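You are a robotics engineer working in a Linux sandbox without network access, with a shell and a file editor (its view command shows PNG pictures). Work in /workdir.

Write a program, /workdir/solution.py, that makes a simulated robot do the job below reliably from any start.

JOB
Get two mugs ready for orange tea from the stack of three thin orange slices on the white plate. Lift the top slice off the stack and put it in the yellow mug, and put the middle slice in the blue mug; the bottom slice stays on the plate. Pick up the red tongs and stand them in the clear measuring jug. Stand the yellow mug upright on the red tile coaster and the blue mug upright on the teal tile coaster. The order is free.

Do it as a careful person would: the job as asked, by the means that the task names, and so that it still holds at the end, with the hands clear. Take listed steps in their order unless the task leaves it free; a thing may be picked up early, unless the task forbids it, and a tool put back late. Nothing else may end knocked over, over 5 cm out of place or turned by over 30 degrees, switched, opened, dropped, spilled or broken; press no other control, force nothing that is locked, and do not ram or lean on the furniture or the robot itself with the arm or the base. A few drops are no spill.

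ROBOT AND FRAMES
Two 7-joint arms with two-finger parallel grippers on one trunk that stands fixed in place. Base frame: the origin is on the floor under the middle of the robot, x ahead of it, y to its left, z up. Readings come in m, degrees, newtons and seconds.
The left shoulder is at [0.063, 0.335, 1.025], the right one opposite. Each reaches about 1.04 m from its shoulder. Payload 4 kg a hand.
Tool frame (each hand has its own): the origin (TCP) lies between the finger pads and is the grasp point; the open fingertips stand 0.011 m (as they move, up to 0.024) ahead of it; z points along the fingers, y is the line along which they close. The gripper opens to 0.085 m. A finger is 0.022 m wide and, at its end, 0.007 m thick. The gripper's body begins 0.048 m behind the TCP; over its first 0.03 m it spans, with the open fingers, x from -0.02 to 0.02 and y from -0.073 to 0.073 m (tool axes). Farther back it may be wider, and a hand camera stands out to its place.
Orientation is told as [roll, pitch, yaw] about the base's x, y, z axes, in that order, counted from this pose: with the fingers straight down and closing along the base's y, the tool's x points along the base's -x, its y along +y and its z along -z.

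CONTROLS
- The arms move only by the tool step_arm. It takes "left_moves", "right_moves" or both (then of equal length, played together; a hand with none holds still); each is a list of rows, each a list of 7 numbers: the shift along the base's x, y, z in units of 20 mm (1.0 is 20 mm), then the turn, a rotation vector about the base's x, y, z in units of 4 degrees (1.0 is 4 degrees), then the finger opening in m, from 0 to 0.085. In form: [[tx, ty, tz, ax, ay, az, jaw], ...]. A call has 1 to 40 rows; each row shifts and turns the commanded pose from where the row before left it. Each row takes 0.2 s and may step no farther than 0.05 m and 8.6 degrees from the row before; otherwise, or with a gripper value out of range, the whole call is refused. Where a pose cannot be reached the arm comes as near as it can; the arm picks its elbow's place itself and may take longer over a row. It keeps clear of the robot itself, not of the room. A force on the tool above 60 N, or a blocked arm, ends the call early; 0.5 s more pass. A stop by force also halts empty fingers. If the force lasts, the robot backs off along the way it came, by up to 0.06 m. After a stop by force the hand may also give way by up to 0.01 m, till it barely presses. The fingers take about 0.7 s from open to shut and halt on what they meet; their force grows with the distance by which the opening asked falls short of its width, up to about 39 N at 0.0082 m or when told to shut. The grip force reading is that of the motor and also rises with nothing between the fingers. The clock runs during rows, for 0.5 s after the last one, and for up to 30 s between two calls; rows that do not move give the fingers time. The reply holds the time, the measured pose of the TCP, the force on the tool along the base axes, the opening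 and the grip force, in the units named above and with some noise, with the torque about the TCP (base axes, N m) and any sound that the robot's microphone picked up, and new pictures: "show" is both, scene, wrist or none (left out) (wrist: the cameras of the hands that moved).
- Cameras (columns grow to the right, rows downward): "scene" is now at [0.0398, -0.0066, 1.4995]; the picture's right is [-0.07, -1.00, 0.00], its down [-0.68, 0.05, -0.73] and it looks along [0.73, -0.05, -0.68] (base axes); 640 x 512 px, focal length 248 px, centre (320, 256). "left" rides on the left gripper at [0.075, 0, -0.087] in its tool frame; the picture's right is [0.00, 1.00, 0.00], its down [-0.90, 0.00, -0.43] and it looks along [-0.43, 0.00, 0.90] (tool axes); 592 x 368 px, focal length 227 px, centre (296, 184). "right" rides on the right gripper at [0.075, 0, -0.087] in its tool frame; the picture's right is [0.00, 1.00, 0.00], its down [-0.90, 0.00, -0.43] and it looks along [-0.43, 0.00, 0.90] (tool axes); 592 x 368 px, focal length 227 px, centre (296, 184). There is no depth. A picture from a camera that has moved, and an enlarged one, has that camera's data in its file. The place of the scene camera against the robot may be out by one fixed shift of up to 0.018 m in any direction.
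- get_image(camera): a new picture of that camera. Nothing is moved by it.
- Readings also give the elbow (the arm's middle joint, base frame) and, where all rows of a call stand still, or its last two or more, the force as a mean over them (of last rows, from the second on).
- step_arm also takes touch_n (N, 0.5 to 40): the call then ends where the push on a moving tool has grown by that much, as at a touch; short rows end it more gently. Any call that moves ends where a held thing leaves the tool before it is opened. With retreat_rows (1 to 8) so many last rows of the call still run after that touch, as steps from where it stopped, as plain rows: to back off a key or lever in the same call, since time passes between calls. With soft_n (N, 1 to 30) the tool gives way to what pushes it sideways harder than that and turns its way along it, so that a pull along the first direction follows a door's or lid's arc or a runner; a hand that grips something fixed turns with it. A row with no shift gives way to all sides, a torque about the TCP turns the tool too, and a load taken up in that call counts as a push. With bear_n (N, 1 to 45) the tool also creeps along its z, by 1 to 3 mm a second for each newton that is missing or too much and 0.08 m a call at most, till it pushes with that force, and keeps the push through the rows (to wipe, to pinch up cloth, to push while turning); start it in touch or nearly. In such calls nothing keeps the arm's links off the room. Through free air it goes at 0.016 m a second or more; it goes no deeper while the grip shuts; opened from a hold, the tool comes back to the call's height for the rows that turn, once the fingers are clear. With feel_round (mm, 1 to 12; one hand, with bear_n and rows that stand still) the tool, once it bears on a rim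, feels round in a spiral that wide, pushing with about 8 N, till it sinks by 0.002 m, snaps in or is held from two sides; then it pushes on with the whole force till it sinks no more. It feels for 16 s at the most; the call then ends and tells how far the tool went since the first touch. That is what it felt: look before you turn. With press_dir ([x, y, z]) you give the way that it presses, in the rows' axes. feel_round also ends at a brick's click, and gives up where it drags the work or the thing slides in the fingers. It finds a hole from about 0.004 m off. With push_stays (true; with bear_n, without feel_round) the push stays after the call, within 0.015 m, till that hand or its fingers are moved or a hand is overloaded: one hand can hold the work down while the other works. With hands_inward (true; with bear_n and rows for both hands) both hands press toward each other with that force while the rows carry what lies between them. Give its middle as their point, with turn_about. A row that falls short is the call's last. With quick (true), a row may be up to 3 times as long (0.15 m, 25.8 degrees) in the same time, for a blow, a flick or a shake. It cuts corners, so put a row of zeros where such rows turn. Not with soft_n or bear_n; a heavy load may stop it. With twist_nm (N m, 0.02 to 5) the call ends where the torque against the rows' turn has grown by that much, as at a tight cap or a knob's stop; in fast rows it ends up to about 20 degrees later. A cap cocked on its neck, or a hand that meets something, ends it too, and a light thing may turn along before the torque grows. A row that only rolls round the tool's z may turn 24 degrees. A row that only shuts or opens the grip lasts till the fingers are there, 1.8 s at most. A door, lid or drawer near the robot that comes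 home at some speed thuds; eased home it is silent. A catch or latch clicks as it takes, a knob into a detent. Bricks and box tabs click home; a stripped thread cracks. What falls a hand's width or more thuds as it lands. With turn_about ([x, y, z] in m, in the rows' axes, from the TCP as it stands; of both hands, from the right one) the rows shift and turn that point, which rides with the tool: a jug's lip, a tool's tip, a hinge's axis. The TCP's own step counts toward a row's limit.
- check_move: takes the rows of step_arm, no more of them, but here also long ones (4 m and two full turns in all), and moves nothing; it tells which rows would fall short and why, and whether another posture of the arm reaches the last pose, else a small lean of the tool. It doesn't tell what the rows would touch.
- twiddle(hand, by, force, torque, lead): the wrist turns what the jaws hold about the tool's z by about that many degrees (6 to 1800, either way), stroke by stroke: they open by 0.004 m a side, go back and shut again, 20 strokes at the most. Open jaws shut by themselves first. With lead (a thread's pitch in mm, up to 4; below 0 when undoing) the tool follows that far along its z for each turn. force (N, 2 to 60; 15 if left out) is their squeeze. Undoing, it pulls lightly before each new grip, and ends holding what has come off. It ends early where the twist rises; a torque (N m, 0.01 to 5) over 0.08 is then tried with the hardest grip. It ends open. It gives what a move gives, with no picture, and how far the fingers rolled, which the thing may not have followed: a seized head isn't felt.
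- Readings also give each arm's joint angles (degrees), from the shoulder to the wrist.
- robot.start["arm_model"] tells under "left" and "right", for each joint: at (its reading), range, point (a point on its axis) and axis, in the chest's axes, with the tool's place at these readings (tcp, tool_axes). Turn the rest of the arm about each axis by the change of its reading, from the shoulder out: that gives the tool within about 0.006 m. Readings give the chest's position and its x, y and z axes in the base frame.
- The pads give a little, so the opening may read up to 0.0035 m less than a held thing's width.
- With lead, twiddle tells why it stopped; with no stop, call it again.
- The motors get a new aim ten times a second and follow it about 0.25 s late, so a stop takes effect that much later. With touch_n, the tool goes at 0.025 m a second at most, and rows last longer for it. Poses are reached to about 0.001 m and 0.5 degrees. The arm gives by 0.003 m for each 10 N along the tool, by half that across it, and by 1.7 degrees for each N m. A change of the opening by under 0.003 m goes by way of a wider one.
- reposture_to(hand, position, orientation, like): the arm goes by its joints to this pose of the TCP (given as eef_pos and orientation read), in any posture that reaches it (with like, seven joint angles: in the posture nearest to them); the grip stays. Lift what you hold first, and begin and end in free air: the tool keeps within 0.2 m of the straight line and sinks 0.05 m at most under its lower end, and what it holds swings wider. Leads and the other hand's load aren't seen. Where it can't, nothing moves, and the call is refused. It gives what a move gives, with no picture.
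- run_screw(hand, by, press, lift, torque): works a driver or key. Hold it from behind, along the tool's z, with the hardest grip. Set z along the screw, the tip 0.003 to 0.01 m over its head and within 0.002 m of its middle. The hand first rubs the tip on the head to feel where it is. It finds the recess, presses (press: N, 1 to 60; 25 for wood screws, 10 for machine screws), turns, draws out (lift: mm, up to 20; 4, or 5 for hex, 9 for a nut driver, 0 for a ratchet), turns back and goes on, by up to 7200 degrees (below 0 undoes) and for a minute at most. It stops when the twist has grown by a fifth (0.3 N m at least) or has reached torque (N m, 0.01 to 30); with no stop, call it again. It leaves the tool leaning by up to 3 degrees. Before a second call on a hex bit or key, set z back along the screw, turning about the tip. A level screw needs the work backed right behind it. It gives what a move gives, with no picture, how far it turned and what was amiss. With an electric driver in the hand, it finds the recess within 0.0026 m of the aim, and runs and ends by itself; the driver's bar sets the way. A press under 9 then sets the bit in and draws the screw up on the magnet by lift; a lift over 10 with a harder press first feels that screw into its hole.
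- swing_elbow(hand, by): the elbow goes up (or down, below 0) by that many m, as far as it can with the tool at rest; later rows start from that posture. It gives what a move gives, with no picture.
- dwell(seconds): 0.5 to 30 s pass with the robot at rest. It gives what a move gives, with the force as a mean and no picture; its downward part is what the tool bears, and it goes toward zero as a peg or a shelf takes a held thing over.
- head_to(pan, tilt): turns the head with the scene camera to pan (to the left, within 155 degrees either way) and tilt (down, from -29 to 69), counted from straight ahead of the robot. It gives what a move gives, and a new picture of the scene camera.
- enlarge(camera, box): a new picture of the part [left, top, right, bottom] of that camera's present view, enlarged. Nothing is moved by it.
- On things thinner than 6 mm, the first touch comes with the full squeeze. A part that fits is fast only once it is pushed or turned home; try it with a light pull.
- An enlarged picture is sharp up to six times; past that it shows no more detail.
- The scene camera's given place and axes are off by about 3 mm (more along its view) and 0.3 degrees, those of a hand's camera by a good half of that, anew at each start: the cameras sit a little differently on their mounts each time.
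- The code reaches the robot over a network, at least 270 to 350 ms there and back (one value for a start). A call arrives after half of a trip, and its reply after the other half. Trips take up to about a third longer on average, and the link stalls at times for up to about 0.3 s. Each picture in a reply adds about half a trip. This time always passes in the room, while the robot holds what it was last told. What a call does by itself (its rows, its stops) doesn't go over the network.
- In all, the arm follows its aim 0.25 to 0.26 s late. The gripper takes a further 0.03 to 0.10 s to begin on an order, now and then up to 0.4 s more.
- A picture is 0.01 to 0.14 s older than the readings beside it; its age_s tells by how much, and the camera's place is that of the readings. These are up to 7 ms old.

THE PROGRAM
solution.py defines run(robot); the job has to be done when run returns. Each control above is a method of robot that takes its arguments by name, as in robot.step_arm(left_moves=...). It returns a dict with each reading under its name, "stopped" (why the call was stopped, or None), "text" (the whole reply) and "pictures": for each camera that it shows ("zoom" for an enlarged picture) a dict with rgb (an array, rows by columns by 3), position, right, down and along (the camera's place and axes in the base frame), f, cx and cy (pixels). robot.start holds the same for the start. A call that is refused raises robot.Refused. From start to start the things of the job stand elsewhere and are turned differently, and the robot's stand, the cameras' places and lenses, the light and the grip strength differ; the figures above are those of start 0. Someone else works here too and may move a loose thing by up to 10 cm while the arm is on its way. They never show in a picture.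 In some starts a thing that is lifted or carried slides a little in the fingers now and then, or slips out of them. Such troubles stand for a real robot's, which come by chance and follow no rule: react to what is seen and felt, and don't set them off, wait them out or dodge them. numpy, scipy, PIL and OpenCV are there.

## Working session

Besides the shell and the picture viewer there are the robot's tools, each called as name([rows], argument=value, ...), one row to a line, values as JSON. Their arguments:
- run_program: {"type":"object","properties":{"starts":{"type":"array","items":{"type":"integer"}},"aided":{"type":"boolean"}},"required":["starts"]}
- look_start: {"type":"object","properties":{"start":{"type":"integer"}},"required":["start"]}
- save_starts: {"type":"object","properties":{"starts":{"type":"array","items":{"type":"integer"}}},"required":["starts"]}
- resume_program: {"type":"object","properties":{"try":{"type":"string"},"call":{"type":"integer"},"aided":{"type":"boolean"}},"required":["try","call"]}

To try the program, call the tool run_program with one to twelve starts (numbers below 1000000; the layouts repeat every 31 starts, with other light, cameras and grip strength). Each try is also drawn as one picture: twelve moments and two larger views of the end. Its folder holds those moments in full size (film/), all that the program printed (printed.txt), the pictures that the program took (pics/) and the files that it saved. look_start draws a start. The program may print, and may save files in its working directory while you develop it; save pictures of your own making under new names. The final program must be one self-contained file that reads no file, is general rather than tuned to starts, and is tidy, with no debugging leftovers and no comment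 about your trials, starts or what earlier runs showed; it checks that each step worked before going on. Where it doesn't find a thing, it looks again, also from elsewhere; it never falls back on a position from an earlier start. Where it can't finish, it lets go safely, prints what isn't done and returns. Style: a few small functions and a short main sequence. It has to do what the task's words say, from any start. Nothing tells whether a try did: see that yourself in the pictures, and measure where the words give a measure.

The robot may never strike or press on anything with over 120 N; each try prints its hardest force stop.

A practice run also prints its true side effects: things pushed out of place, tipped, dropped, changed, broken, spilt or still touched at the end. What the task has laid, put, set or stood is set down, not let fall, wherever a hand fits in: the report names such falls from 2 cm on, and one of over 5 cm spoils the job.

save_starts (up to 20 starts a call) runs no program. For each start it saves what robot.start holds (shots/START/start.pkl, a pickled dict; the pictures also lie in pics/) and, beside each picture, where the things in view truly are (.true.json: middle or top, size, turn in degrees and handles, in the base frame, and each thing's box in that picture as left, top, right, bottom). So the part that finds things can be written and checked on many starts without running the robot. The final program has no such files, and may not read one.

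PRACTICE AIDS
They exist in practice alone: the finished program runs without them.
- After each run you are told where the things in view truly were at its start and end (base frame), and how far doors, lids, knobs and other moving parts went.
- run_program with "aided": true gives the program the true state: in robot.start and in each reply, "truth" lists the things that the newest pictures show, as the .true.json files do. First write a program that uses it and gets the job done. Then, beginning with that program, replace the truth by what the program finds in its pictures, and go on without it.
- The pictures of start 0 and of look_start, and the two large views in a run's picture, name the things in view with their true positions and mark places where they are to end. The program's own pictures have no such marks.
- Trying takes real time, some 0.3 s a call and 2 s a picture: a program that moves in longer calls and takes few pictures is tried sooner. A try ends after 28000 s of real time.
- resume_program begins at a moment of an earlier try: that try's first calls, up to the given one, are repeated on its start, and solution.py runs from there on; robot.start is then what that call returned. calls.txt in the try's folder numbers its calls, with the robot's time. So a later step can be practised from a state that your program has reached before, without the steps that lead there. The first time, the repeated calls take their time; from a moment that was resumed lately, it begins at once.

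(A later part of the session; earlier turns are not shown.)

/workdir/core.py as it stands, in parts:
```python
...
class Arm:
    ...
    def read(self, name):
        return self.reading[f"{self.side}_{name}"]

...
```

```bash
cd /workdir && cat src/p3_job.py
```

```text
# ---------------------------------------------------------------- what is known of the counter

MUGS, COASTERS = ("yellow mug", "blue mug"), ("red coaster", "teal coaster")
NAMES = ("tray", *MUGS, *COASTERS, "stack", "stray slice", "plate", "jug", "tongs")
# The match that confirms a thing where it is expected, and the one that tells anew where it is.
ENOUGH = {"tray": (0.3, 0.4), "mug": (0.3, 0.45), "coaster": (0.01, 0.55), "stack": (0.3, 0.5), "slice": (0.25, 0.33),
          "plate": (0.25, 0.42), "jug": (0.18, 0.28), "tongs": (0.5, 0.72), "stood": (0.33, 0.33)}
ON_RIM = 0.4  # the match that tells a slice on a mug's rim from one inside it
# Where the left hand looks from (x, y, z, tilt), and the right one opposite; the second round is for doubtful cases.
ROUNDS = (((0.46, 0.34, 1.25, 8), (0.57, 0.19, 1.26, 19), (0.71, 0.26, 1.26, 38)),
          ((0.48, 0.15, 1.25, 10), (0.62, 0.46, 1.25, 27)))


class Cell:
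    """The two arms, the things as they were last seen, and the mugs that have their slice."""

    def __init__(self, robot):
        self.robot, self.arms = robot, [Arm(robot, side) for side in ("left", "right")]
        self.things, self.filled = {}, set()

    def known(self, *names):
        return {name: self.things[name] for name in names if name in self.things}

    def places(self, *names):
        return [thing.at for thing in self.known(*names).values()]

    def boxes(self, *without, **added):
        things = {**self.things, **added, "counter": Thing(np.append(WORK_MIDDLE, COUNTER))}
        return boxes_of({name: thing for name, thing in things.items() if name not in without})

    def stack_top(self):
        return PLATE_FLOOR + SLICE_THICK * (3 - len(self.filled))

    def find(self, name, views, near=None, within=0.14):
        """The best match for the thing of this name: near a place, or anywhere."""
        colour, _, kind = name.rpartition(" ")
        if kind == "mug":
            mug = find_mug(views, colour, near, within)
            on_tile = any(apart(mug.at, tile) < 0.05 for tile in self.places(*COASTERS))
            return find_mug(views, colour, mug.at, 0.025, TILE_HEIGHT) if on_tile else mug
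        if kind == "slice":
            return self.find_stray(views, near, within)
        views = [view.beside_mugs(self.places(*MUGS)) for view in views]
        if kind == "coaster":
            return find_coaster(views, colour, near, within)
        if kind == "stack":
            return find_slices(views, "warm", PLATE_FLOOR, self.stack_top(), boxes_of(self.known("tray")), near, within)
        if kind == "jug":
            return find_jug(views, boxes_of(self.known("tray", "plate", *MUGS, *COASTERS)), near, within)
        return find_tray(views) if kind == "tray" else {"plate": find_plate, "tongs": find_tongs}[kind](views, near, within)

    def find_on_rim(self, views, mug):
        """The best match for a slice that lies across the rim of the mug at this place."""
        rim = mug[2] - COUNTER + MUG_HEIGHT
        return find_slices(views, "orange", rim, rim + SLICE_THICK, boxes_of({}), mug, MUG_RADIUS + 0.005)

    def find_stray(self, views, near, within):
        """A single slice on a mug's rim, else the best match for one on the counter or the plate."""
        for mug in self.places(*MUGS):
            if (found := self.find_on_rim(views, mug)).match > ON_RIM:
                return found
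        stack = [(pose(np.append(at[:2], COUNTER), np.eye(3)), STACK_BODY) for at in self.places("stack")]
        views = [view.beside_mugs(self.places(*MUGS)).without(*stack) for view in views]
        return find_slices(views, "warm", PLATE_FLOOR, 0.02, boxes_of(self.known("tray")), near, within)

    def follow(self, name, views):
        """The best match round a thing's last place. A good one right there wins; for a coaster, a glimpse does.
        The stack keeps its place while that is filled, so that a stray slice beside it is not taken for it."""
        near, (confirming, telling) = self.things[name].at, ENOUGH[name.split()[-1]]
        if name == "stack" and warm_share(views, face := np.append(near[:2], COUNTER + self.stack_top())) > 0.75:
            return Thing(face, match=1.0)
        close = self.find(name, views, near, 0.012)
        stays = close.match > (confirming if name in COASTERS else telling) and apart(close.at, near) < 0.012
        return close if stays else self.find(name, views, near)

    def notice(self, name, found):
        """Takes in a sighting. Tells whether it shows the thing."""
        confirming, telling = ENOUGH[name.split()[-1]]
        if found.match > telling:
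            self.things[name] = found
        return name in self.things and found.match > confirming and apart(found.at, self.things[name].at) < 0.02

    def tour(self, stations):
        """Takes the hands, as mirror images, to these stations and then to rest. Gives their views."""
        for arm in self.arms:
            arm.unwind(arm.front, FRONT_JOINTS)
        stops, views = [FRONT, *(pose(station[:3], aimed(0, station[3])) for station in stations), REST], []
        for start, goal in zip(stops, stops[1:]):
            poses = np.concatenate([track([start, goal], 0.04), goal[None]])
            reading = self.robot.step_arm(left_moves=rows_through(poses, OPEN).tolist(),
                                          right_moves=rows_through(MIRROR @ poses @ MIRROR, OPEN).tolist(),
                                          show="none" if goal is REST else "wrist")
            if reading["stopped"]:
                raise Trouble(f"the arms were stopped: {reading['stopped']}")
            if goal is not REST:
                views += [arm.view(reading) for arm in self.arms]
        for arm in self.arms:
            arm.aim = arm.rest
        return views

    def survey(self, thorough=False):
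        """Finds all things afresh from above, and from further places if asked or if one is missing."""
        views, missing = self.tour(ROUNDS[0]), NAMES
        if not thorough:
            missing = self.recognise(views)
        if set(missing) - {"stray slice"}:
            missing = self.recognise(views + self.tour(ROUNDS[1]))
        for name in missing:
            self.things.pop(name, None)

    def recognise(self, views):
        """Looks for each thing where it was, then anywhere. Tells which are missing."""
        missing = [name for name in NAMES if not (name in self.things and self.notice(name, self.follow(name, views))
                                                  or self.notice(name, self.find(name, views)))]
        self.things.pop("tongs stood", None)
        if "jug" not in missing and ("tongs" in missing or self.things["tongs"].match < 0.85):
            if self.notice("tongs stood", find_stood_tongs(views, self.things["jug"])):
                self.things.pop("tongs", None)
                return set(missing) - {"tongs"}
        return missing

    def head_view(self, place):
        """An enlarged picture of the head camera round this place."""
        whole = View(self.robot.start["pictures"]["scene"], cast=0.0)
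        middle, size = whole.pixels(place + 0.07 * UP), whole.free.shape[::-1]
        box = np.rint(np.clip([middle - (100, 80), middle + (100, 80)], 0, size)).astype(int)
        return View(self.robot.enlarge(camera="scene", box=box.ravel().tolist())["pictures"]["zoom"], cast=0.0)

    def glance(self, view, wanted, skip=None):
        """Corrects the places of the wanted thing and of those that this view looks down on. Tells whether it shows the first."""
        seen = {}
        for name, known in self.known(*NAMES[1:]).items():
            steep = apart(view.eye, known.at) < 1.7 * (view.eye[2] - COUNTER)
            if name == wanted or name != skip and steep and view.sample(np.ones_like(view.free), known.at[None])[0]:
                found = self.follow(name, [view])
                seen[name] = self.notice(name, found if name == "tongs" else replace(found, turn=known.turn))
        return seen[wanted]


# ---------------------------------------------------------------- the errands

@dataclass
class Grasps:
    """Ways to take a thing: the hand's pose, the thing's frame, the opening beforehand and a cost, for each."""
    poses: np.ndarray
    frames: np.ndarray
    jaws: np.ndarray
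    costs: np.ndarray


def fingertip_depth(rotation, jaw):
    """How far the lowest corner of the fingers lies under the TCP."""
    x, y, z = np.moveaxis(rotation[..., 2, :], -1, 0)
    return abs(x) * 0.011 + abs(y) * (jaw / 2 + 0.007) - z * finger_reach(jaw)


class Errand:
    """Bringing one thing, the load, to another, the goal. A subclass tells how it is taken and how it is put."""
    body: np.ndarray  # the load as balls
    parting: float  # the opening that lets it go
    lift: float  # how far it goes straight up when taken
    entry: float  # how far it comes straight down when put
    sight: float  # how far before the goal the hand stops for a look
    change = 30  # by how many degrees a grasp should differ from one that failed

    def __init__(self, cell, load, goal, words):
        self.cell, self.load, self.goal, self.words = cell, load, goal, words
        self.tries, self.tried = 0, []

    def ready(self):
        return self.load in self.cell.things and self.goal in self.cell.things

    def standoff(self, poses):
        return backed(poses, 0.06)

    def retreat(self, poses):
        return self.standoff(poses)

    def opened(self, poses, jaw):
        return poses

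    def put_costs(self, arm, start, held):
        """The hand's poses at the goal for each way of holding the load, and their costs when coming from start."""
        targets, costs = self.targets()
        boxes = self.boxes_at_goal()
        places = targets @ np.linalg.inv(held)[..., None, :, :]
        costs = costs + cost_of(margins(carried(raised(targets, self.entry), self.body), self.body[:, 3], boxes))
        for poses, share in ((places, 1), (raised(places, self.entry), 0.5), (aloft(self.retreat(places)), 0.5)):
            costs = costs + share * arm.cost(poses, hand_body(self.parting), boxes)
        start = start[..., None, :, :]
        wrist_midway = arm.limits(blend(start, places, 0.5))[0][..., -5:]
        return places, costs + cost_of(wrist_midway) + angle_between(start, places) / 200

    def plan(self, arm, keep=None):
        """The cost, pose, opening and hold of this arm's best grasp. It keeps to the turn of a given pose if it can."""
        grasps, boxes = self.grasps(), self.boxes_at_load()
        hands = np.array([hand_body(jaw) for jaw in grasps.jaws])[:, None]
        standoffs = self.standoff(grasps.poses)
        poses = [self.opened(grasps.poses, grasps.jaws), raised(grasps.poses, self.lift), standoffs, aloft(standoffs)]
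        costs = grasps.costs + arm.cost(np.stack(poses, 1), hands, boxes) @ (1, 0.5, 0.3, 0.3)
        costs += sum(ramp(-angle_between(tried, grasps.poses), -self.change, -10) for tried in self.tried)
        if keep is not None:
            costs += ramp(angle_between(keep, grasps.poses), 0, 10)
        few = np.argsort(costs)[:50]
        held = np.linalg.inv(grasps.poses[few]) @ grasps.frames[few]
        costs = costs[few] + self.put_costs(arm, grasps.poses[few], held)[1].min(1)
        best = np.argmin(costs)
        return costs[best], grasps.poses[few[best]], grasps.jaws[few[best]], held[best]

    def adopt(self, plan):
        cost, self.grasp, self.arm.jaw, self.held = plan
        if cost >= BARRED / 2:
            raise Trouble(f"there is no way to take the {self.load} to the {self.goal}")

    def grasp_stands(self):
        """Takes a look and plans anew. Tells whether the grasp stays about as it was."""
        before, self.view = self.grasp, self.arm.look()
        self.seen = self.cell.glance(self.view, self.load)
        self.adopt(self.plan(self.arm, keep=before))
        return apart(spot(self.grasp), spot(before)) < 0.012 and angle_between(before, self.grasp) < 5

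    def approach(self):
        """Brings the better arm high over the load and lets it down before it, with a look from both places."""
        self.arm, plan = min(((arm, self.plan(arm)) for arm in self.cell.arms), key=lambda choice: choice[1][0])
        self.adopt(plan)
        self.arm.unwind(self.arm.rest, REST_JOINTS)
        for _ in range(4):
            self.arm.travel(aloft(self.standoff(self.grasp)), self.cell.boxes())
            self.arm.raise_elbow()
            if self.grasp_stands():
                if self.arm.feel(self.standoff(self.grasp), 4, 0.005):
                    raise Trouble(f"something is in the way to the {self.load}")
                if self.grasp_stands() and self.seen:
                    return
                self.arm.move(aloft(self.arm.aim))
        raise Trouble(f"the hand camera does not find the {self.load}")

    def check_hold(self):
        if not self.arm.holds():
            raise Trouble(f"the hand has lost the {self.load}")

    def best_place(self):
        places, costs = self.put_costs(self.arm, self.arm.aim, self.held)
        if costs.min() >= BARRED / 2:
            raise Trouble(f"there is no way to the {self.goal}")
        return places[np.argmin(costs)]

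    def deliver(self):
        """Carries the load over the goal, with a look at it on the way. Tells the hand's pose for putting it."""
        arm = self.arm
        for _ in range(4):
            place, before = self.best_place(), self.cell.things[self.goal]
            way = track([arm.aim, *arm.route(raised(place, self.entry), self.cell.boxes(self.load))], 0.022)
            far = np.flatnonzero(apart(spot(way), spot(place)) > self.sight)
            if len(far):
                arm.move(*way[:far[-1] + 1], step=0.023)
            self.check_hold()
            self.cell.glance(arm.look(), self.goal, skip=self.load)
            if apart(self.cell.things[self.goal].at, before.at) < 0.02:
                place = self.best_place()
                arm.travel(raised(place, self.entry), self.cell.boxes(self.load))
                return place
        raise Trouble(f"the {self.goal} does not stay in one place")

    def carry_out(self):
        """Makes one try. Tells whether all of its steps went well."""
        self.tries += 1
        try:
            self.approach()
            self.take()
            self.arm.load = np.c_[carried(self.held, self.body), self.body[:, 3]]
            self.arm.move(raised(self.arm.aim, self.lift), step=0.008)
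            self.check_hold()
            self.put(self.deliver())
            return True
        except (Trouble, self.cell.robot.Refused) as trouble:
            print(f"Trouble: {trouble}.")
            self.tried.append(self.grasp)
            with suppress(Trouble):
                self.give_up()
            return False
        finally:
            self.arm.jaw, self.arm.load = OPEN, self.arm.load[:0]
            with suppress(Trouble):
                self.arm.move(aloft(self.arm.aim))
            with suppress(Trouble):
                self.arm.travel(self.arm.rest, self.cell.boxes())

    def let_go(self):
        self.arm.grip(self.parting)
        self.arm.load = self.arm.load[:0]
        self.arm.move(self.retreat(self.arm.aim), step=0.01)

    def give_up(self):
        """Takes what is still in the hand back to where it came from, and frees the hand."""
        arm = self.arm
        if arm.holds():
            with suppress(Trouble):
                arm.travel(raised(self.grasp, self.lift), self.cell.boxes(self.load))
            arm.feel(raised(arm.aim, spot(self.grasp)[2] - spot(arm.aim)[2] - 0.01), 3)
        if len(arm.load) or spot(arm.aim)[2] < COUNTER + MUG_HEIGHT:
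            self.let_go()


class SliceErrand(Errand):
    """The slice on top of the stack, or one that has strayed from it, into a mug."""
    body, parting, sight, lift, entry = SLICE_BODY, 0.08, 0.09, 0.025, 0.02
    change = 60
    pinched = False  # whether the fingers have been round a slice
    PINCH_DEPTH, PINCH_JAW = 0.0062, 0.0555  # a firmer squeeze could crush the slice

    def done(self):
        return self.goal in self.cell.filled

    def ready(self):
        self.load = "stray slice" if "stray slice" in self.cell.things else "stack"
        return super().ready() and self.cell.filled >= set(MUGS[:MUGS.index(self.goal)])

    def standoff(self, poses):
        """Higher up, with the camera where the fingers were."""
        return shifted(poses, 0.075 * UP - (poses[..., :3, :3] @ CAMERA) * (1, 1, 0))

    def pinch(self, face, rotation, jaw=2 * SLICE_RADIUS, depth=PINCH_DEPTH):
        """The hand's pose with its fingertips this far under a slice's face."""
        corner = rotation[..., 2] * finger_reach(jaw) - rotation[..., 0] * 0.008 * (rotation[..., 2, 0, None] > 0.05)
        return pose(face - corner * (1, 1, 0) + (fingertip_depth(rotation, jaw) - depth)[..., None] * UP, rotation)

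    def on_mug(self):
        return self.cell.things[self.load].at[2] > COUNTER + MUG_HEIGHT

    def opened(self, poses, jaw):
        """Beside a stray slice, the open fingers go down to the counter."""
        return poses if self.load == "stack" or self.on_mug() else raised(poses, -0.02)

    def grasps(self):
        """A stray slice may lean on the stack or on the plate's rim: the fingers close across that slope."""
        azimuth, tilt = cases(range(-180, 180, 15), (0, 10, 20, 30))
        face, costs = self.cell.things[self.load].at, tilt / 40
        for support, reach, weight in (("stack", 0.075, 6), ("plate", PLATE_RADIUS + 0.04, 1.5)):
            for place in self.cell.places(support):
                if self.load != "stack" and apart(face, place) < reach:
                    costs = costs + weight * np.sin(np.radians(azimuth - bearing(face - place))) ** 2
        poses = self.pinch(face, aimed(azimuth, tilt))
        return Grasps(poses, pose(face, turned(UP, azimuth)), np.full(len(tilt), self.parting), costs)

    def boxes_at_load(self):
        return self.cell.boxes("stack", "stray slice", "plate", "counter")

    def boxes_at_goal(self):
        return self.cell.boxes(self.load)

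    def targets(self):
        azimuth, lean = cases(range(-180, 180, 15), (0, 8, 16, 24))
        height = MUG_HEIGHT + SLICE_THICK + 0.005 + SLICE_RADIUS * np.sin(np.radians(lean))
        return pose(self.cell.things[self.goal].at + height[:, None] * UP, turned(UP, azimuth) @ turned(-LEFT, lean)), lean / 60

    def feel_top(self, foot, rotation):
        """The height of the slice's face over its foot, felt with shut fingers."""
        arm, above = self.arm, self.pinch(foot, rotation, 0.0, -0.045)
        arm.jaw = 0.0
        arm.move(raised(above, 0.05), above)
        arm.feel(self.pinch(foot, rotation, 0.0, 0.002), 2.5, step=0.002)
        top = spot(arm.measured())[2] - fingertip_depth(rotation, 0.0) - foot[2] + 0.0005
        arm.move(raised(arm.aim, 0.008))
        return top

    def lower_fingers(self, face, rotation, depth):
        """Lets the open fingers down beside the slice. Where they touch down, they rise by what they gain in shutting."""
        arm, lowest = self.arm, self.pinch(face, rotation, depth=depth)
        arm.grip(self.parting)
        if arm.feel(raised(lowest, 0.003), 2.5, step=0.002) or arm.feel(lowest, 2.5, step=0.002):
            if spot(arm.aim)[2] - fingertip_depth(rotation, self.parting) > face[2] - 0.003:
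                raise Trouble("a finger came down on the slice")
            arm.move(raised(arm.aim, fingertip_depth(rotation, self.PINCH_JAW) - fingertip_depth(rotation, self.parting)))

    def foot(self):
        """The place under the slice's middle, on the counter or on a mug's rim."""
        face = self.cell.things[self.load].at
        if self.load == "stack":
            points = disc(face, 0.05)
            face = np.average(points, 0, self.view.sample(self.view.tint("warm"), points))
        return face - SLICE_THICK * UP if self.on_mug() else np.append(face[:2], COUNTER)

    def take(self):
        arm, rotation, foot = self.arm, self.grasp[:3, :3], self.foot()
        top = self.feel_top(foot, rotation)
        if top < SLICE_THICK / 2 or self.load == "stack" and abs(top - self.cell.stack_top()) > SLICE_THICK / 2:
            raise Trouble(f"the {self.load} is not as high as it should be")
        perched = self.on_mug() or any(apart(foot, stack) < 0.027 for stack in self.cell.places("stack"))
        self.lower_fingers(foot + top * UP, rotation, self.PINCH_DEPTH if perched else top + 0.01)
        self.grasp, self.pinched = arm.aim, True
        for _ in range(2):
            arm.grip(self.PINCH_JAW + 0.01)
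            arm.grip(self.PINCH_JAW)
            if arm.holds():
                return
        raise Trouble("the slice is not between the fingers")

    def put(self, place):
        arm = self.arm
        arm.move(place, step=0.008)
        if rim_match(arm.look(), self.cell.things[self.goal]) < 0.15:
            arm.move(raised(place, self.entry))
            raise Trouble(f"the {self.goal} is not under the slice")
        self.let_go()
        if not self.look_inside():
            raise Trouble(f"the slice is not in the {self.goal}")

    def look_inside(self):
        """Tells, from above the mug, whether the slice lies in it, and notes it if so."""
        view, mug = self.arm.look(), self.cell.things[self.goal]
        orange = ruddiness(view, mug) > (0.42 if self.goal == "yellow mug" else 0.25)
        if orange and self.cell.find_on_rim([view], mug.at).match < ON_RIM:
            self.cell.filled.add(self.goal)
            self.cell.things.pop("stray slice", None)
        return self.done()

    def give_up(self):
        """A slice that was lost on the way may have fallen into its mug."""
        lost = self.pinched and not self.arm.holds()
        super().give_up()
        if lost:
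            self.arm.travel(self.retreat(self.best_place()), self.cell.boxes())
            self.look_inside()


class MugErrand(Errand):
    """A mug, held by its wall, onto a coaster."""
    body, parting, sight, lift, entry = MUG_BODY, OPEN, 0.14, 0.04, 0.032

    def done(self):
        places = self.cell.places(self.load, self.goal)
        return len(places) == 2 and apart(*places) < 0.015

    def grasps(self):
        azimuth, tilt = cases(range(-180, 180, 12), (25, 35, 45, 54, 62))
        mug, lean = self.cell.things[self.load], np.radians(tilt)
        under_rim = (0.039 - MUG_RADIUS * np.sin(lean)) / np.cos(lean)
        poses = pose(mug.at + (MUG_HEIGHT - under_rim)[:, None] * UP, aimed(azimuth, tilt))
        frames = np.broadcast_to(pose(mug.at, turned(UP, mug.turn)), poses.shape)
        return Grasps(poses, frames, np.full(len(tilt), OPEN), abs(tilt - 40) / 60)

    def boxes_at_load(self):
        return self.cell.boxes(self.load, handle=self.cell.things[self.load])

    def boxes_at_goal(self):
        return self.cell.boxes(self.load, self.goal)

    def targets(self):
        return pose(self.cell.things[self.goal].at + TILE_HEIGHT * UP, turned(UP, np.arange(0, 360, 12.0))), 0

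    def take(self):
        arm = self.arm
        arm.move(self.standoff(self.grasp))
        touched = arm.feel(backed(self.grasp, 0.04), 4, 0.005) or arm.feel(self.grasp, 4, 0.005)
        if touched and np.linalg.norm(spot(arm.aim) - spot(self.grasp)) > 0.008:
            raise Trouble(f"a finger met the {self.load}")
        if abs(arm.grip(0.0) - 2 * MUG_RADIUS) > 0.005:
            raise Trouble(f"the {self.load} is not between the fingers")

    def put(self, place):
        if not self.arm.feel(raised(place, -0.015), 4):
            raise Trouble(f"the {self.load} finds nothing to rest on")
        frame = self.arm.aim @ self.held
        self.cell.things[self.load] = Thing(spot(frame), bearing(frame[:3, 0]))
        self.let_go()


class TongsErrand(Errand):
    """The tongs, pinched shut near one end, on their other end into the jug."""
    body, parting, sight, lift, entry = TONGS_BODY, OPEN, 0.12, 0.04, 0.178

    def done(self):
        return "tongs stood" in self.cell.things

    def standoff(self, poses):
        return raised(backed(poses, 0.07), 0.02)

    def retreat(self, poses):
        return backed(poses, 0.13)

    def opened(self, poses, jaw):
        """Grasp poses raised by as much as the open fingers reach lower than the shut ones."""
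        return raised(poses, (fingertip_depth(poses[..., :3, :3], jaw) - fingertip_depth(poses[..., :3, :3], 0.014)).clip(0))

    def grasps(self):
        """Tongs that lie far off are taken askew; the shutting fingers turn them into line."""
        tongs = self.cell.things[self.load]
        along, pitch, side, flip, skew = cases((-0.065, -0.04, 0.025, 0.055), range(-5, 56, 10), (-1, -0.5, 0, 0.5, 1),
                                               (0, 180), range(-40, 41, 20))
        tips_down, gap = along < 0, 2 * tongs_half_gap(along)
        width = (gap + 0.04 * abs(np.sin(np.radians(skew)))) / np.cos(np.radians(skew))
        azimuth, roll = tongs.turn + skew + 180 * ~tips_down, side * np.degrees(np.arcsin(0.013 / (gap + 0.01)))
        rotation = turned(heading(azimuth), roll) @ aimed(azimuth, pitch) @ turned(UP, flip)
        height = fingertip_depth(rotation, 0.014) + 0.004
        pinched = tongs.at + TONGS_AXIS * UP + along[:, None] * heading(tongs.turn)
        lower_end = pinched + abs(np.where(tips_down, TONGS_TIP, TONGS_HINGE) - along)[:, None] * heading(azimuth)
        poses = pose(pinched + rotation[..., 2] * ((height - TONGS_AXIS) / rotation[..., 2, 2])[:, None], rotation)
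        frames = pose(lower_end, turned(heading(azimuth), roll) @ turned(UP, azimuth))
        others = boxes_of(self.cell.known("tray", "plate", "jug", *MUGS, *COASTERS))
        swing = abs(skew) / 5 + cost_of(margins(carried(frames, self.body), self.body[:, 3], others)) + BARRED * (width > 0.072)
        costs = (roll / 12) ** 2 + (along / 0.07) ** 2 + abs(pitch - 25) / 60 + 1.0 * ~tips_down + swing * (skew != 0)
        return Grasps(poses, frames, (width + 0.033).clip(max=OPEN), costs)

    def boxes_at_load(self):
        return self.cell.boxes(self.load, spine=self.cell.things[self.load])

    def boxes_at_goal(self):
        return self.cell.boxes(self.load)

    def targets(self):
        """Leaning back toward the hand, their foot beyond the jug's middle: so they go in even if they sag in the fingers."""
        azimuth, jug = np.arange(0, 360, 15.0), self.cell.things[self.goal]
        feet = jug.at + JUG_FLOOR * UP + 0.018 * heading(azimuth)
        toward_spout = ramp(heading(azimuth) @ heading(jug.turn), 0.6, 0.9)
        return pose(feet, turned(UP, azimuth) @ turned(LEFT, 73)), toward_spout

    def take(self):
        arm, tongs, start = self.arm, self.cell.things[self.load], self.opened(self.grasp, self.arm.jaw)
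        arm.move(raised(start, 0.035))
        offset, match = fit_tongs(arm.look(), pose(tongs.at + TONGS_AXIS * UP, turned(UP, tongs.turn)), 1)
        if offset > 0.025 or match < 0.1:
            raise Trouble("the tongs are not under the fingers")
        if arm.feel(start, 4, 0.005) and spot(arm.aim)[2] > spot(start)[2] + 0.008:
            raise Trouble("a finger came down on the tongs")
        jaws = np.linspace(arm.jaw, 0.014, 6)[1:]
        arm.send(shifted(self.opened(np.stack([self.grasp] * 5), jaws), spot(arm.aim) - spot(start)), jaws)
        if not 0.007 < arm.grip(0.0) < 0.022:
            raise Trouble("the tongs are not between the fingers")

    def check_hold(self):
        """Tongs that stand out farther than planned would knock against the jug."""
        super().check_hold()
        tips_down = (self.grasp @ self.held)[:3, 0] @ heading(self.cell.things[self.load].turn) > 0
        middle = pose(-TONGS_TIP * AHEAD, np.eye(3)) if tips_down else pose(TONGS_HINGE * AHEAD, turned(UP, 180))
        if fit_tongs(self.arm.look(), self.arm.measured() @ self.held @ middle, 0)[0] > 0.018:
            raise Trouble("the tongs do not sit in the hand as planned")

    def put(self, place):
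        """The hand hides the jug from its own camera here, so the head has the last look at it."""
        arm, jug = self.arm, self.cell.things[self.goal]
        sighted = self.cell.find(self.goal, [self.cell.head_view(jug.at)], jug.at)
        if sighted.match > ENOUGH["jug"][0] and apart(sighted.at, jug.at) > 0.04:
            raise Trouble("the jug is not under the tongs")
        touched = arm.feel(raised(place, -0.027), 3, 0.005)
        if not touched or spot(arm.aim)[2] > spot(place)[2] + 0.018:
            arm.move(raised(place, self.entry))
            raise Trouble("the tongs do not come down on the jug's floor")
        arm.send(np.stack([arm.aim] * 8), np.linspace(0.018, 0.06, 8))
        self.cell.things["tongs stood"] = jug
        del self.cell.things[self.load]
        self.let_go()


def next_errand(errands):
    """The first errand that can be done; one that keeps failing is put off, and in the end left."""
    left = [errand for errand in errands if not errand.done() and errand.ready() and errand.tries < 8]
    return min(left, key=lambda errand: errand.tries // 3, default=None)


def run(robot):
    cell = Cell(robot)
    slices = [SliceErrand(cell, "stack", mug, f"a slice in the {mug}") for mug in MUGS]
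    mugs = [MugErrand(cell, mug, coaster, f"the {mug} on the {coaster}") for mug, coaster in zip(MUGS, COASTERS)]
    tongs = TongsErrand(cell, "tongs", "jug", "the tongs in the jug")
    try:
        cell.survey()
        mugs.sort(key=lambda errand: -sum(place[0] for place in cell.places(errand.goal)))
        while errand := next_errand([*slices, *mugs, tongs]):
            cell.survey(thorough=not errand.carry_out())
    except (Trouble, robot.Refused) as trouble:
        print(f"Giving up: {trouble}.")
    print("Not done:", ", ".join(errand.words for errand in (*slices, *mugs, tongs) if not errand.done()) or "nothing")
```

```bash
cd /workdir && python3 lg.py 033_start132 14 28 -f | cut -c1-900; cat lg.py; cat src/dev.py
```

```text
14 t59 r 25 touch [ 0.503 -0.41 0.927] err [0.0 0.7 29.2] jaw 0.000 w 0.0000 g 29 F [-0 -0 1] J [-29 29 -27 96 15 59 57] TOUCH r11
15 t60 r 2 [ 0.503 -0.41 0.934] err [0.5 0.1 -1.0] jaw 0.000 w 0.0000 g 30 F [0 0 -0] J [-29 28 -27 95 14 60 57]
 TOP 0.0285 [ 0.5026 -0.4096]
16 t62 r 2 [ 0.503 -0.41 0.934] err [0.5 0.2 -1.2] jaw 0.080 w 0.0808 g 0 F [0 -0 1] J [-29 28 -27 95 14 60 57]
17 t65 r 9 touch [ 0.501 -0.409 0.92 ] err [-0.9 1.0 -0.2] jaw 0.080 w 0.0808 g 0 F [-1 0 0] J [-28 29 -27 96 15 58 57]
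18 t66 r 4 touch [ 0.503 -0.409 0.917] err [-0.6 1.4 0.3] jaw 0.080 w 0.0808 g 0 F [-0 -1 -0] J [-28 29 -26 96 15 58 57]
19 t68 r 2 [ 0.503 -0.409 0.917] err [-0.7 1.4 0.3] jaw 0.066 w 0.0655 g 0 F [-0 -0 0] J [-28 29 -26 96 15 58 57]
20 t70 r 2 [ 0.503 -0.409 0.916] err [-0.7 1.4 -0.2] jaw 0.056 w 0.0575 g 0 F [-0 -0 0] J [-28 29 -26 97 15 58 57] stopped in row 2 (right hand): the held thing left the tool
21 t72 r 2 [ 0.503 -0.409 0.916] err [0.0 0.0 0.0] jaw 0.066 w 0.0665 g 0 F [-0 0 0] J [-28 29 -26 97 15 58 57]
22 t73 r 2 [ 0.503 -0.409 0.916] err [0.0 0.0 0.0] jaw 0.056 w 0.0558 g 1 F [-0 0 -0] J [-28 29 -26 97 15 58 57]
23 t75 r 5 [ 0.503 -0.409 0.942] err [-0.3 -0.1 0.2] jaw 0.056 w 0.0558 g 1 F [0 0 -1] J [-29 28 -27 94 14 61 58]
 T orange slice [0.502, -0.41, 0.925] yaw 90.0 tilt 0 [0.921, 0.929] tool [-1.0 -0.1 16.6]
 PLACE [ 0.448 -0.011 0.991] az0 t0 xaz60 0.0s
24 t82 r 29 [0.558 0.004 1.012] err [0.3 0.1 0.9] jaw 0.056 w 0.0558 g 1 F [-0 0 -1] J [25 45 -24 49 17 89 18]
 T orange slice [0.557, 0.003, 0.995] yaw 90.0 tilt 0 [0.991, 1.0] tool [-1.3 -0.2 16.7]
25 t83 r 1 look [0.558 0.004 1.012] err [0.3 0.0 1.2] jaw 0.056 w 0.0558 g 1 F [-0 -0 0] J [25 45 -24 49 17 89 18]
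 F yellow mug [ 0.4475 -0.0085 0.875 ] 84 m0.16 d[-1.0 2.5 0.0] 0.1s
 F yellow mug [ 0.4475 -0.0085 0.875 ] 84 m0.16 d[-1.0 2.5 0.0] 0.1s
 F blue mug [ 0.4965 -0.1215 0.875 ] -164 m0.14 d[-1.0 -2.5 0.0] 0.1s
 F blue mug [ 0.4965 -0.1215 0.875 ] -164 m0.14 d[-1.0 -2.5 0.0] 0.1s
 F red coaster [ 0.816 -0.043 0.875] 64 m0.86 d[0.0 1.0 0.0] 0.1s
 F teal coaster [ 0.658 -0.041 0.875] 32 m0.93 d[0.0 0.0 0.0] 0.1s
 F jug [0.4145 0.101 0.875 ] 132 m0.12 d[-46.0 -73.0 0.0] 0.2s
 PLACE [ 0.448 -0.011 0.991] az0 t0 xaz60 0.0s
26 t87 r 7 [ 0.448 -0.01 1.014] err [-0.9 1.5 2.7] jaw 0.056 w 0.0558 g 1 F [-0 -0 -1] J [24 30 -26 75 13 77 10]
 T orange slice [0.447, -0.011, 0.997] yaw 90.0 tilt 0 [0.993, 1.001] tool [-1.7 0.2 16.5]
27 t89 r 4 [ 0.447 -0.009 0.992] err [-1.4 1.7 1.6] jaw 0.056 w 0.0558 g 1 F [1 0 -0] J [24 31 -26 78 14 74 10]
 T orange slice [0.447, -0.011, 0.976] yaw 90.0 tilt 0 [0.972, 0.98] tool [-1.6 0.7 16.4]
28 t90 r 1 look [ 0.447 -0.009 0.993] err [-1.4 1.6 1.8] jaw 0.056 w 0.0558 g 1 F [0 -1 -0] J [24 31 -26 78 14 74 10]
 V rim_match 0.32
import sys,re
def show(path, lo=0, hi=10**9, brief=False, full=False):
    insurvey=False; n=0
    for l in open(path):
        l=l.rstrip()
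        m=re.match(r'(\d+) ',l)
        if m: n=int(m.group(1))
        if l.startswith('SURVEY'): insurvey=True
        if l.startswith('ERRAND'): insurvey=False
        if not lo<=n<=hi: continue
        if not full:
            if insurvey and not (l.startswith('      T') or l.startswith('TROUBLE') or 'stopped' in l or 'reach' in l or re.search(r'F (stray).* m0\.[1-9]',l) or 'V find' in l): continue
            if l.startswith('    F') and not insurvey:
                d=re.search(r'd\[(\S+) (\S+)',l)
                if brief and d and abs(float(d.group(1)))+abs(float(d.group(2)))<8: continue
            if brief and m and not ('stopped' in l or 'reach' in l or 'sound' in l): continue
        l=re.sub(r'stopped in row (\d+) \(\w+ hand\): the force on the tool changed.*',r'TOUCH r\1',l)
        l=re.sub(r'; the commanded pose.*','',l)
        if not ('stopped' in l or 'reach' in l or full): l=re.sub(r' J \[.*?\]','',l)
        print(re.sub(r' +',' ',l)[:220])
a=sys.argv[1:]; b='-b' in a; f='-f' in a; a=[x for x in a if x not in('-b','-f')]
show('runs/%s/log.txt'%a[0], *map(int,a[1:]), brief=b, full=f)


# ================================================================ development wrapper (not part of the final program)
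import time as _time, traceback as _tb, json as _json
CLOCK_CAP = 900
def _log(*a):
    open("log.txt", "a").write(" ".join(str(x) for x in a) + "\n")
def _r(v, k=1000): return "[" + " ".join("%.0f" % (k * x) if k == 1 else "%.1f" % (k * x) for x in np.ravel(v)) + "]"
class _Cap(Exception): pass
class _Proxy:
    def __init__(s, robot):
        s.r = robot; s.start = robot.start; s.Refused = robot.Refused; s.aided = "truth" in robot.start; s.known = []; s.n = 0; s.clock = 0; s.truth(robot.start)
    def truth(s, o, side=None):
        for t in o.get("truth", []):
            if not any(n in t["name"] for n in ("mug", "slice", "coaster", "jug", "tongs", "plate")) or "rattan" in t["name"] or "drawer" in t["name"]: continue
            same = [k for k in s.known if k["name"] == t["name"]]
            d = [np.linalg.norm(np.subtract(k["centre"], t["centre"])) + abs(k.get("tilt", 0) - t.get("tilt", 0)) / 1000 for k in same]
            if not d or min(d) > 0.0019:
                extra = ""
                if side:
                    M = pose(o[side + "_eef_pos"], Rotation.from_euler("xyz", o[side + "_orientation"], degrees=True).as_matrix() @ np.diag([-1., 1, -1]))
                    c = (np.linalg.inv(M) @ np.append(t["centre"], 1))[:3]
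                    extra = "tool " + _r(c) if np.linalg.norm(c) < .2 else "dist %.2f" % np.linalg.norm(c)
                _log("      T", t["name"], t["centre"], "yaw", t.get("yaw"), "tilt", t.get("tilt"), t.get("foot_top_z"), extra)
                cap = {"orange slice": 3, "mug": 2, "tile coaster": 2}.get(t["name"], 1)
                now = [u["centre"] for u in o["truth"] if u["name"] == t["name"]]
                if len(same) >= cap:
                    gone = [k for k in same if not any(np.linalg.norm(np.subtract(k["centre"], c)) < .0019 for c in now)] or same
                    s.known.remove(min(gone, key=lambda k: np.linalg.norm(np.subtract(k["centre"], t["centre"]))))
                s.known.append(t)
    def step_arm(s, **kw):
        if s.clock > CLOCK_CAP: raise _Cap()
        side = "left" if "left_moves" in kw else "right"; rows = np.array(kw[side + "_moves"]); s.n += 1
        arm = [a for a in _ARMS if a.side == side][0]
        o = s.r.step_arm(**kw); s.clock = o["clock"]
        notes = [l for l in o["text"].split("\n") if "out of reach" in l or "sound" in l or "heard" in l]
        if "left_moves" in kw and "right_moves" in kw:
            _log(s.n, "t%.0f" % o["clock"], "both", len(rows), o["left_eef_pos"], o["right_eef_pos"], "J", _r(o["left_joint angles"], 1), _r(o["right_joint angles"], 1), (o["stopped"] or "")[:110], *notes)
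        else:
            _log(s.n, "t%.0f" % o["clock"], side[0], len(rows), "touch" if "touch_n" in kw else "look" if "show" in kw else "", np.round(o[side + "_eef_pos"], 3), "err", _r(o[side + "_eef_pos"] - spot(arm.aim)), "jaw %.3f w %.4f g %.0f" % (rows[-1, -1], o[side + "_width"], o[side + "_gripper_force"]), "F", _r(o[side + "_force"], 1), "J", _r(o[side + "_joint angles"], 1), (o["stopped"] or "")[:110], *notes)
        s.truth(o, side); return o
    def __getattr__(s, name):
        def call(**kw):
            s.n += 1
            try: o = getattr(s.r, name)(**kw)
            except s.Refused as e:
                _log(s.n, name, kw.get("hand"), "REFUSED stopped", str(e)[:160]); raise
            h = kw.get("hand")
            _log(s.n, "t%.0f" % o.get("clock", 0), name, h, *(("J", _r(o[h + "_joint angles"], 1), o[h + "_eef_pos"]) if h else ()), o.get("stopped") or ""); s.truth(o); return o
        return call
_ARMS = []
def _wrap(cls, name, after=None, before=None):
    f = getattr(cls, name)
    def g(self, *a, **k):
        if before: before(self, *a, **k)
        t = _time.process_time(); o = f(self, *a, **k)
        if after: after(self, o, _time.process_time() - t, *a, **k)
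        return o
    setattr(cls, name, g)
def _desc(p):
    z = p[:3, 2]; return "%s az%.0f t%.0f xaz%.0f" % (np.round(spot(p), 3), bearing(z), np.degrees(np.arccos(np.clip(-z[2], -1, 1))), bearing(p[:3, 0]))
_wrap(Arm, "__init__", lambda s, o, t, *a: _ARMS.append(s))
_wrap(Cell, "find", lambda s, o, t, name, views, near=None, within=0: _log("    F", name, np.round(o.at, 4), "%.0f m%.2f" % (o.turn, o.match), "" if near is None else "d" + _r(o.at - near), "%.1fs" % t) if o.match > .1 or len(views) > 2 else None)
_wrap(Errand, "plan", lambda s, o, t, arm, keep=None: _log("  PLAN", arm.side, "%.2f" % o[0], _desc(o[1]), "%.1fs" % t))
_wrap(Errand, "best_place", lambda s, o, t: _log("  PLACE", _desc(o), "%.1fs" % t))
_wrap(Errand, "carry_out", lambda s, o, t: _log("END", o), lambda s: _log("ERRAND", s.words))
_wrap(Cell, "survey", None, lambda s, *a, **k: _log("SURVEY", k))
_wrap(Trouble, "__init__", None, lambda s, *a: _log("TROUBLE", *a))
_wrap(SliceErrand, "feel_top", lambda s, o, t, *a: _log("  TOP %.4f" % o, np.round(a[0][:2], 4)))
def _logged(name, text):
    f = globals()[name]
    def g(*a, **k):
        o = f(*a, **k); _log("  V", name, text(o)); return o
    globals()[name] = g
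_logged("find_stood_tongs", lambda o: "%.2f" % o.match)
_logged("rim_match", lambda o: "%.2f" % o)
_logged("ruddiness", lambda o: "%.2f" % o)
_run = run
def run(robot):
    open("log.txt", "w")
    try: _run(_Proxy(robot))
    except BaseException as e:
        if not isinstance(e, Exception): raise
        _log(_tb.format_exc()); print(_tb.format_exc()[-600:] if not isinstance(e, _Cap) else "cap")
_TO = []
def fit_tongs(view, frame, spread, _f=fit_tongs):
    import pickle
    t = _time.process_time(); o = _f(view, frame, spread); _log("  V fit_tongs", spread, "%.3f m%.2f" % o, "%.2fs" % (_time.process_time() - t))
    _TO.append(dict(red=view.colour["red"].astype(np.float16), free=view.free.astype(np.float16), eye=view.eye, matrix=view.matrix, centre=view.centre, focal=view.focal, frame=frame, spread=spread, o=o,
                    truth=[x for a in _ARMS if spread == spread for x in a.reading.get("truth", []) if "tongs" in x["name"] and a.reading["clock"] == max(b.reading["clock"] for b in _ARMS)]))
    pickle.dump(_TO, open("to.pkl", "wb")); return o
```

```bash
cd /workdir && ls runs | head -300 | tr '\n' ' '; ls runs/033_start132
```

```text
002_start1 003_start1 004_start2 004_start4 004_start8 004_start9 005_start0 005_start10 005_start11 005_start12 005_start13 005_start14 005_start15 005_start17 005_start3 005_start5 005_start6 005_start7 006_start0 006_start2 006_start4 006_start9 007_start0 007_start2 007_start4 007_start9 008_start0 008_start10 008_start11 008_start14 008_start2 008_start3 008_start4 008_start5 008_start6 008_start7 008_start8 008_start9 009_start0 009_start1 009_start11 009_start12 009_start13 009_start14 009_start15 009_start16 009_start17 009_start18 009_start19 009_start4 010_start12 010_start14 010_start33 010_start34 010_start36 010_start37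 010_start39 010_start41 010_start44 010_start46 010_start7 010_start9 011_start46 012_start46 013_start46 014_start46 015_start46 016_start46 018_start12 018_start33 018_start35 018_start37 018_start38 018_start40 018_start41 018_start42 018_start46 018_start47 018_start48 018_start9 019_start46 020_start46 021_start46 022_start46 023_start40 024_start40 025_start40 026_start40 027_start46 028_start40 029_start33 030_start62 030_start63 030_start65 030_start66 030_start67 030_start69 030_start70 030_start75 030_start76 030_start79 030_start80 030_start81 031_start101 031_start104 031_start107 031_start93 031_start94 031_start96 031_start98 031_start99 032_start100 032_start102 032_start103 032_start104 032_start105 032_start107 032_start108 032_start67 032_start75 032_start96 032_start97 032_start99 033_start109 033_start110 033_start112 033_start124 033_start125 033_start128 033_start132 033_start135 033_start136 033_start137 033_start138 033_start139 calls.txt
film
film.png
log.txt
pics
printed.txt
solution.py
to.pkl
```

```bash
cd /workdir && python3 - <<'E'
import glob,re,collections
rows=[]
for p in sorted(glob.glob('runs/0[0-3]*_start*/log.txt')):
    L=open(p).read().split('\n')
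    prev=None
    for l in L:
        m=re.match(r'(\d+) t(\d+) ([lr]) (\d+) .*jaw (\S+) w (\S+) g (\d+) F \[(.*?)\] J \[.*?\](.*)',l)
        if m:
            jaw=float(m.group(5))
            if prev is not None and prev>jaw+.001 and .05<jaw<.06 and m.group(4)=='2':
                rows.append((p.split('/')[1],m.group(1),m.group(3),prev,jaw,float(m.group(6)),int(m.group(7)),m.group(9).strip()[:70]))
            prev=jaw
print(len(rows))
for r in rows:
    if r[-1] or r[6]<2 or r[6]>5: print(r)
print(collections.Counter((r[3],r[4],round(r[5],4),r[6]) for r in rows if r[0]>'018').most_common(60))
E
```

```text
180
('007_start0', '24', 'r', 0.072, 0.052, 0.0551, 11, '')
('007_start2', '45', 'r', 0.072, 0.052, 0.0556, 8, '')
('007_start4', '24', 'r', 0.072, 0.052, 0.0551, 11, '')
('007_start4', '56', 'r', 0.072, 0.052, 0.0554, 13, '')
('007_start9', '24', 'r', 0.072, 0.052, 0.0551, 10, '')
('007_start9', '56', 'r', 0.072, 0.052, 0.0557, 10, '')
('007_start9', '87', 'r', 0.072, 0.052, 0.0559, 9, '')
('007_start9', '118', 'r', 0.072, 0.052, 0.0556, 10, '')
('007_start9', '336', 'r', 0.072, 0.052, 0.0554, 8, '')
('007_start9', '373', 'l', 0.072, 0.052, 0.0554, 7, '')
('008_start0', '16', 'r', 0.08, 0.052, 0.0556, 10, '')
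('008_start0', '42', 'r', 0.08, 0.052, 0.0553, 11, '')
('008_start10', '16', 'r', 0.08, 0.052, 0.0556, 8, '')
('008_start10', '42', 'r', 0.08, 0.052, 0.0553, 9, '')
('008_start11', '16', 'r', 0.08, 0.052, 0.0553, 11, '')
('008_start11', '42', 'r', 0.08, 0.052, 0.0555, 10, '')
('008_start11', '68', 'r', 0.08, 0.052, 0.0552, 12, '')
('008_start14', '16', 'r', 0.08, 0.052, 0.0564, 8, '')
('008_start2', '16', 'r', 0.08, 0.052, 0.056, 7, '')
('008_start2', '42', 'r', 0.08, 0.052, 0.0553, 7, '')
('008_start3', '16', 'r', 0.08, 0.052, 0.0556, 9, '')
('008_start3', '42', 'r', 0.08, 0.052, 0.0554, 9, '')
('008_start4', '16', 'r', 0.08, 0.052, 0.0545, 13, '')
('008_start4', '42', 'r', 0.08, 0.052, 0.0554, 9, '')
('008_start5', '16', 'r', 0.08, 0.052, 0.0552, 12, '')
('008_start5', '42', 'r', 0.08, 0.052, 0.0546, 11, '')
('008_start6', '16', 'r', 0.08, 0.052, 0.0559, 7, '')
('008_start6', '42', 'r', 0.08, 0.052, 0.056, 7, '')
('008_start7', '16', 'r', 0.08, 0.052, 0.0554, 9, '')
('008_start7', '42', 'r', 0.08, 0.052, 0.0556, 10, '')
('008_start8', '16', 'r', 0.08, 0.052, 0.0552, 12, '')
('008_start8', '42', 'r', 0.08, 0.052, 0.0547, 10, '')
('008_start9', '16', 'r', 0.08, 0.052, 0.0552, 9, '')
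('008_start9', '42', 'r', 0.08, 0.052, 0.0555, 10, '')
('008_start9', '68', 'r', 0.08, 0.052, 0.0561, 10, '')
('009_start0', '19', 'r', 0.08, 0.052, 0.0557, 10, '')
('009_start0', '49', 'r', 0.08, 0.052, 0.0549, 10, '')
('009_start1', '19', 'r', 0.08, 0.052, 0.0557, 10, '')
('009_start1', '49', 'r', 0.08, 0.052, 0.0553, 11, '')
('009_start11', '19', 'r', 0.08, 0.052, 0.055, 12, '')
('009_start11', '49', 'r', 0.08, 0.052, 0.0553, 10, '')
('009_start12', '19', 'r', 0.08, 0.052, 0.0556, 11, '')
('009_start12', '49', 'r', 0.08, 0.052, 0.056, 10, '')
('009_start13', '19', 'r', 0.08, 0.052, 0.0553, 13, '')
('009_start13', '49', 'r', 0.08, 0.052, 0.0542, 10, '')
('009_start14', '19', 'r', 0.08, 0.052, 0.0558, 8, '')
('009_start14', '49', 'r', 0.08, 0.052, 0.056, 8, '')
('009_start15', '19', 'r', 0.08, 0.052, 0.0546, 13, '')
('009_start15', '49', 'r', 0.08, 0.052, 0.0547, 12, '')
('009_start16', '19', 'r', 0.08, 0.052, 0.0556, 9, '')
('009_start16', '49', 'r', 0.08, 0.052, 0.0557, 8, '')
('009_start17', '19', 'r', 0.08, 0.052, 0.0554, 10, '')
('009_start17', '49', 'r', 0.08, 0.052, 0.0552, 11, '')
('009_start18', '19', 'r', 0.08, 0.052, 0.0543, 9, '')
('009_start18', '49', 'r', 0.08, 0.052, 0.0545, 9, '')
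('009_start19', '19', 'r', 0.08, 0.052, 0.0549, 12, '')
('009_start19', '49', 'r', 0.08, 0.052, 0.0551, 10, '')
('009_start4', '19', 'r', 0.08, 0.052, 0.0552, 13, '')
('009_start4', '49', 'r', 0.08, 0.052, 0.055, 13, '')
('010_start12', '19', 'r', 0.08, 0.052, 0.0557, 9, '')
('010_start12', '49', 'r', 0.08, 0.052, 0.0558, 9, '')
('010_start14', '19', 'r', 0.08, 0.052, 0.056, 7, '')
('010_start14', '49', 'r', 0.08, 0.052, 0.0555, 8, '')
('010_start34', '19', 'r', 0.08, 0.052, 0.0551, 10, '')
('010_start34', '51', 'r', 0.08, 0.052, 0.0551, 10, '')
('010_start36', '19', 'r', 0.08, 0.052, 0.0557, 10, '')
('010_start36', '49', 'r', 0.08, 0.052, 0.0553, 9, '')
('010_start37', '19', 'r', 0.08, 0.052, 0.0553, 9, '')
('010_start37', '49', 'r', 0.08, 0.052, 0.0555, 10, '')
('010_start39', '19', 'r', 0.08, 0.052, 0.0556, 10, '')
('010_start39', '49', 'r', 0.08, 0.052, 0.0555, 8, '')
('010_start41', '19', 'r', 0.08, 0.052, 0.0551, 12, '')
('010_start41', '49', 'r', 0.08, 0.052, 0.0555, 11, '')
('010_start44', '19', 'r', 0.08, 0.052, 0.0554, 11, '')
('010_start44', '49', 'r', 0.08, 0.052, 0.0547, 10, '')
('010_start46', '19', 'r', 0.08, 0.052, 0.0545, 13, '')
('010_start46', '49', 'r', 0.08, 0.052, 0.057, 0, '')
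('010_start46', '78', 'r', 0.08, 0.052, 0.0547, 11, '')
('010_start7', '19', 'r', 0.08, 0.052, 0.0559, 10, '')
('010_start7', '49', 'r', 0.08, 0.052, 0.0556, 10, '')
('010_start9', '19', 'r', 0.08, 0.052, 0.0553, 8, '')
('010_start9', '49', 'r', 0.08, 0.052, 0.0562, 9, '')
('018_start33', '51', 'r', 0.066, 0.056, 0.0566, 6, '')
('018_start37', '51', 'r', 0.066, 0.056, 0.0565, 2, 'stopped in row 2 (right hand): the held thing left the tool; the comma')
('018_start46', '20', 'r', 0.066, 0.056, 0.0585, 0, 'stopped in row 2 (right hand): the held thing left the tool; the comma')
('018_start46', '21', 'r', 0.056, 0.052, 0.0535, 0, 'stopped in row 2 (right hand): the held thing left the tool; the comma')
('018_start46', '53', 'r', 0.066, 0.056, 0.0557, 0, '')
('026_start40', '71', 'r', 0.08, 0.056, 0.06, 0, 'stopped in row 2 (right hand): the held thing left the tool; the comma')
('026_start40', '98', 'r', 0.08, 0.056, 0.056, 1, 'stopped in row 2 (right hand): the held thing left the tool; the comma')
('026_start40', '174', 'r', 0.08, 0.056, 0.0563, 2, 'stopped in row 2 (right hand): the held thing left the tool; the comma')
('026_start40', '199', 'r', 0.08, 0.056, 0.0695, 0, '')
('026_start40', '226', 'l', 0.08, 0.056, 0.0568, 1, 'stopped in row 2 (left hand): the held thing left the tool; the comman')
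('028_start40', '23', 'r', 0.066, 0.056, 0.0568, 2, 'stopped in row 2 (right hand): the held thing left the tool; the comma')
('028_start40', '48', 'r', 0.066, 0.056, 0.0577, 2, 'stopped in row 2 (right hand): the held thing left the tool; the comma')
('028_start40', '73', 'r', 0.066, 0.056, 0.0573, 3, 'stopped in row 2 (right hand): the held thing left the tool; the comma')
('030_start65', '20', 'r', 0.066, 0.056, 0.0559, 1, 'stopped in row 2 (right hand): the held thing left the tool; the comma')
('030_start69', '20', 'r', 0.066, 0.056, 0.0568, 6, '')
('030_start80', '51', 'r', 0.066, 0.056, 0.0568, 3, 'stopped in row 2 (right hand): the held thing left the tool; the comma')
('033_start132', '20', 'r', 0.066, 0.056, 0.0575, 0, 'stopped in row 2 (right hand): the held thing left the tool; the comma')
('033_start132', '22', 'r', 0.066, 0.056, 0.0558, 1, '')
[((0.066, 0.056, 0.0568, 3), 7), ((0.066, 0.056, 0.0571, 4), 6), ((0.066, 0.056, 0.0572, 4), 5), ((0.066, 0.056, 0.0568, 4), 5), ((0.066, 0.056, 0.0574, 4), 5), ((0.066, 0.056, 0.0571, 3), 4), ((0.066, 0.056, 0.0566, 4), 4), ((0.066, 0.056, 0.0567, 3), 3), ((0.066, 0.056, 0.057, 3), 3), ((0.066, 0.056, 0.0573, 4), 3), ((0.066, 0.056, 0.0574, 3), 3), ((0.066, 0.056, 0.057, 4), 3), ((0.066, 0.056, 0.0569, 3), 3), ((0.066, 0.056, 0.0573, 3), 2), ((0.066, 0.056, 0.0567, 4), 2), ((0.066, 0.056, 0.0577, 4), 2), ((0.066, 0.056, 0.0568, 2), 2), ((0.066, 0.056, 0.0572, 3), 2), ((0.066, 0.056, 0.0569, 4), 2), ((0.066, 0.056, 0.0566, 6), 1), ((0.066, 0.056, 0.0565, 2), 1), ((0.066, 0.056, 0.0573, 5), 1), ((0.066, 0.056, 0.0585, 0), 1), ((0.056, 0.052, 0.0535, 0), 1), ((0.066, 0.056, 0.0557, 0), 1), ((0.056, 0.052, 0.0524, 4), 1), ((0.066, 0.056, 0.0563, 4), 1), ((0.066, 0.056, 0.0578, 4), 1), ((0.08, 0.056, 0.0571, 4), 1), ((0.08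, 0.056, 0.0572, 3), 1), ((0.08, 0.056, 0.0568, 3), 1), ((0.08, 0.056, 0.0571, 3), 1), ((0.08, 0.056, 0.0574, 3), 1), ((0.08, 0.056, 0.06, 0), 1), ((0.08, 0.056, 0.056, 1), 1), ((0.08, 0.056, 0.0573, 5), 1), ((0.08, 0.056, 0.0563, 2), 1), ((0.08, 0.056, 0.0695, 0), 1), ((0.08, 0.056, 0.0568, 1), 1), ((0.066, 0.056, 0.0577, 2), 1), ((0.066, 0.056, 0.057, 2), 1), ((0.066, 0.056, 0.0569, 2), 1), ((0.066, 0.056, 0.0559, 1), 1), ((0.066, 0.056, 0.0575, 3), 1), ((0.066, 0.056, 0.0568, 6), 1), ((0.066, 0.056, 0.0566, 3), 1), ((0.066, 0.056, 0.0575, 0), 1), ((0.066, 0.056, 0.0558, 1), 1), ((0.066, 0.056, 0.0573, 2), 1), ((0.066, 0.056, 0.0578, 3), 1), ((0.066, 0.056, 0.0566, 2), 1)]
```

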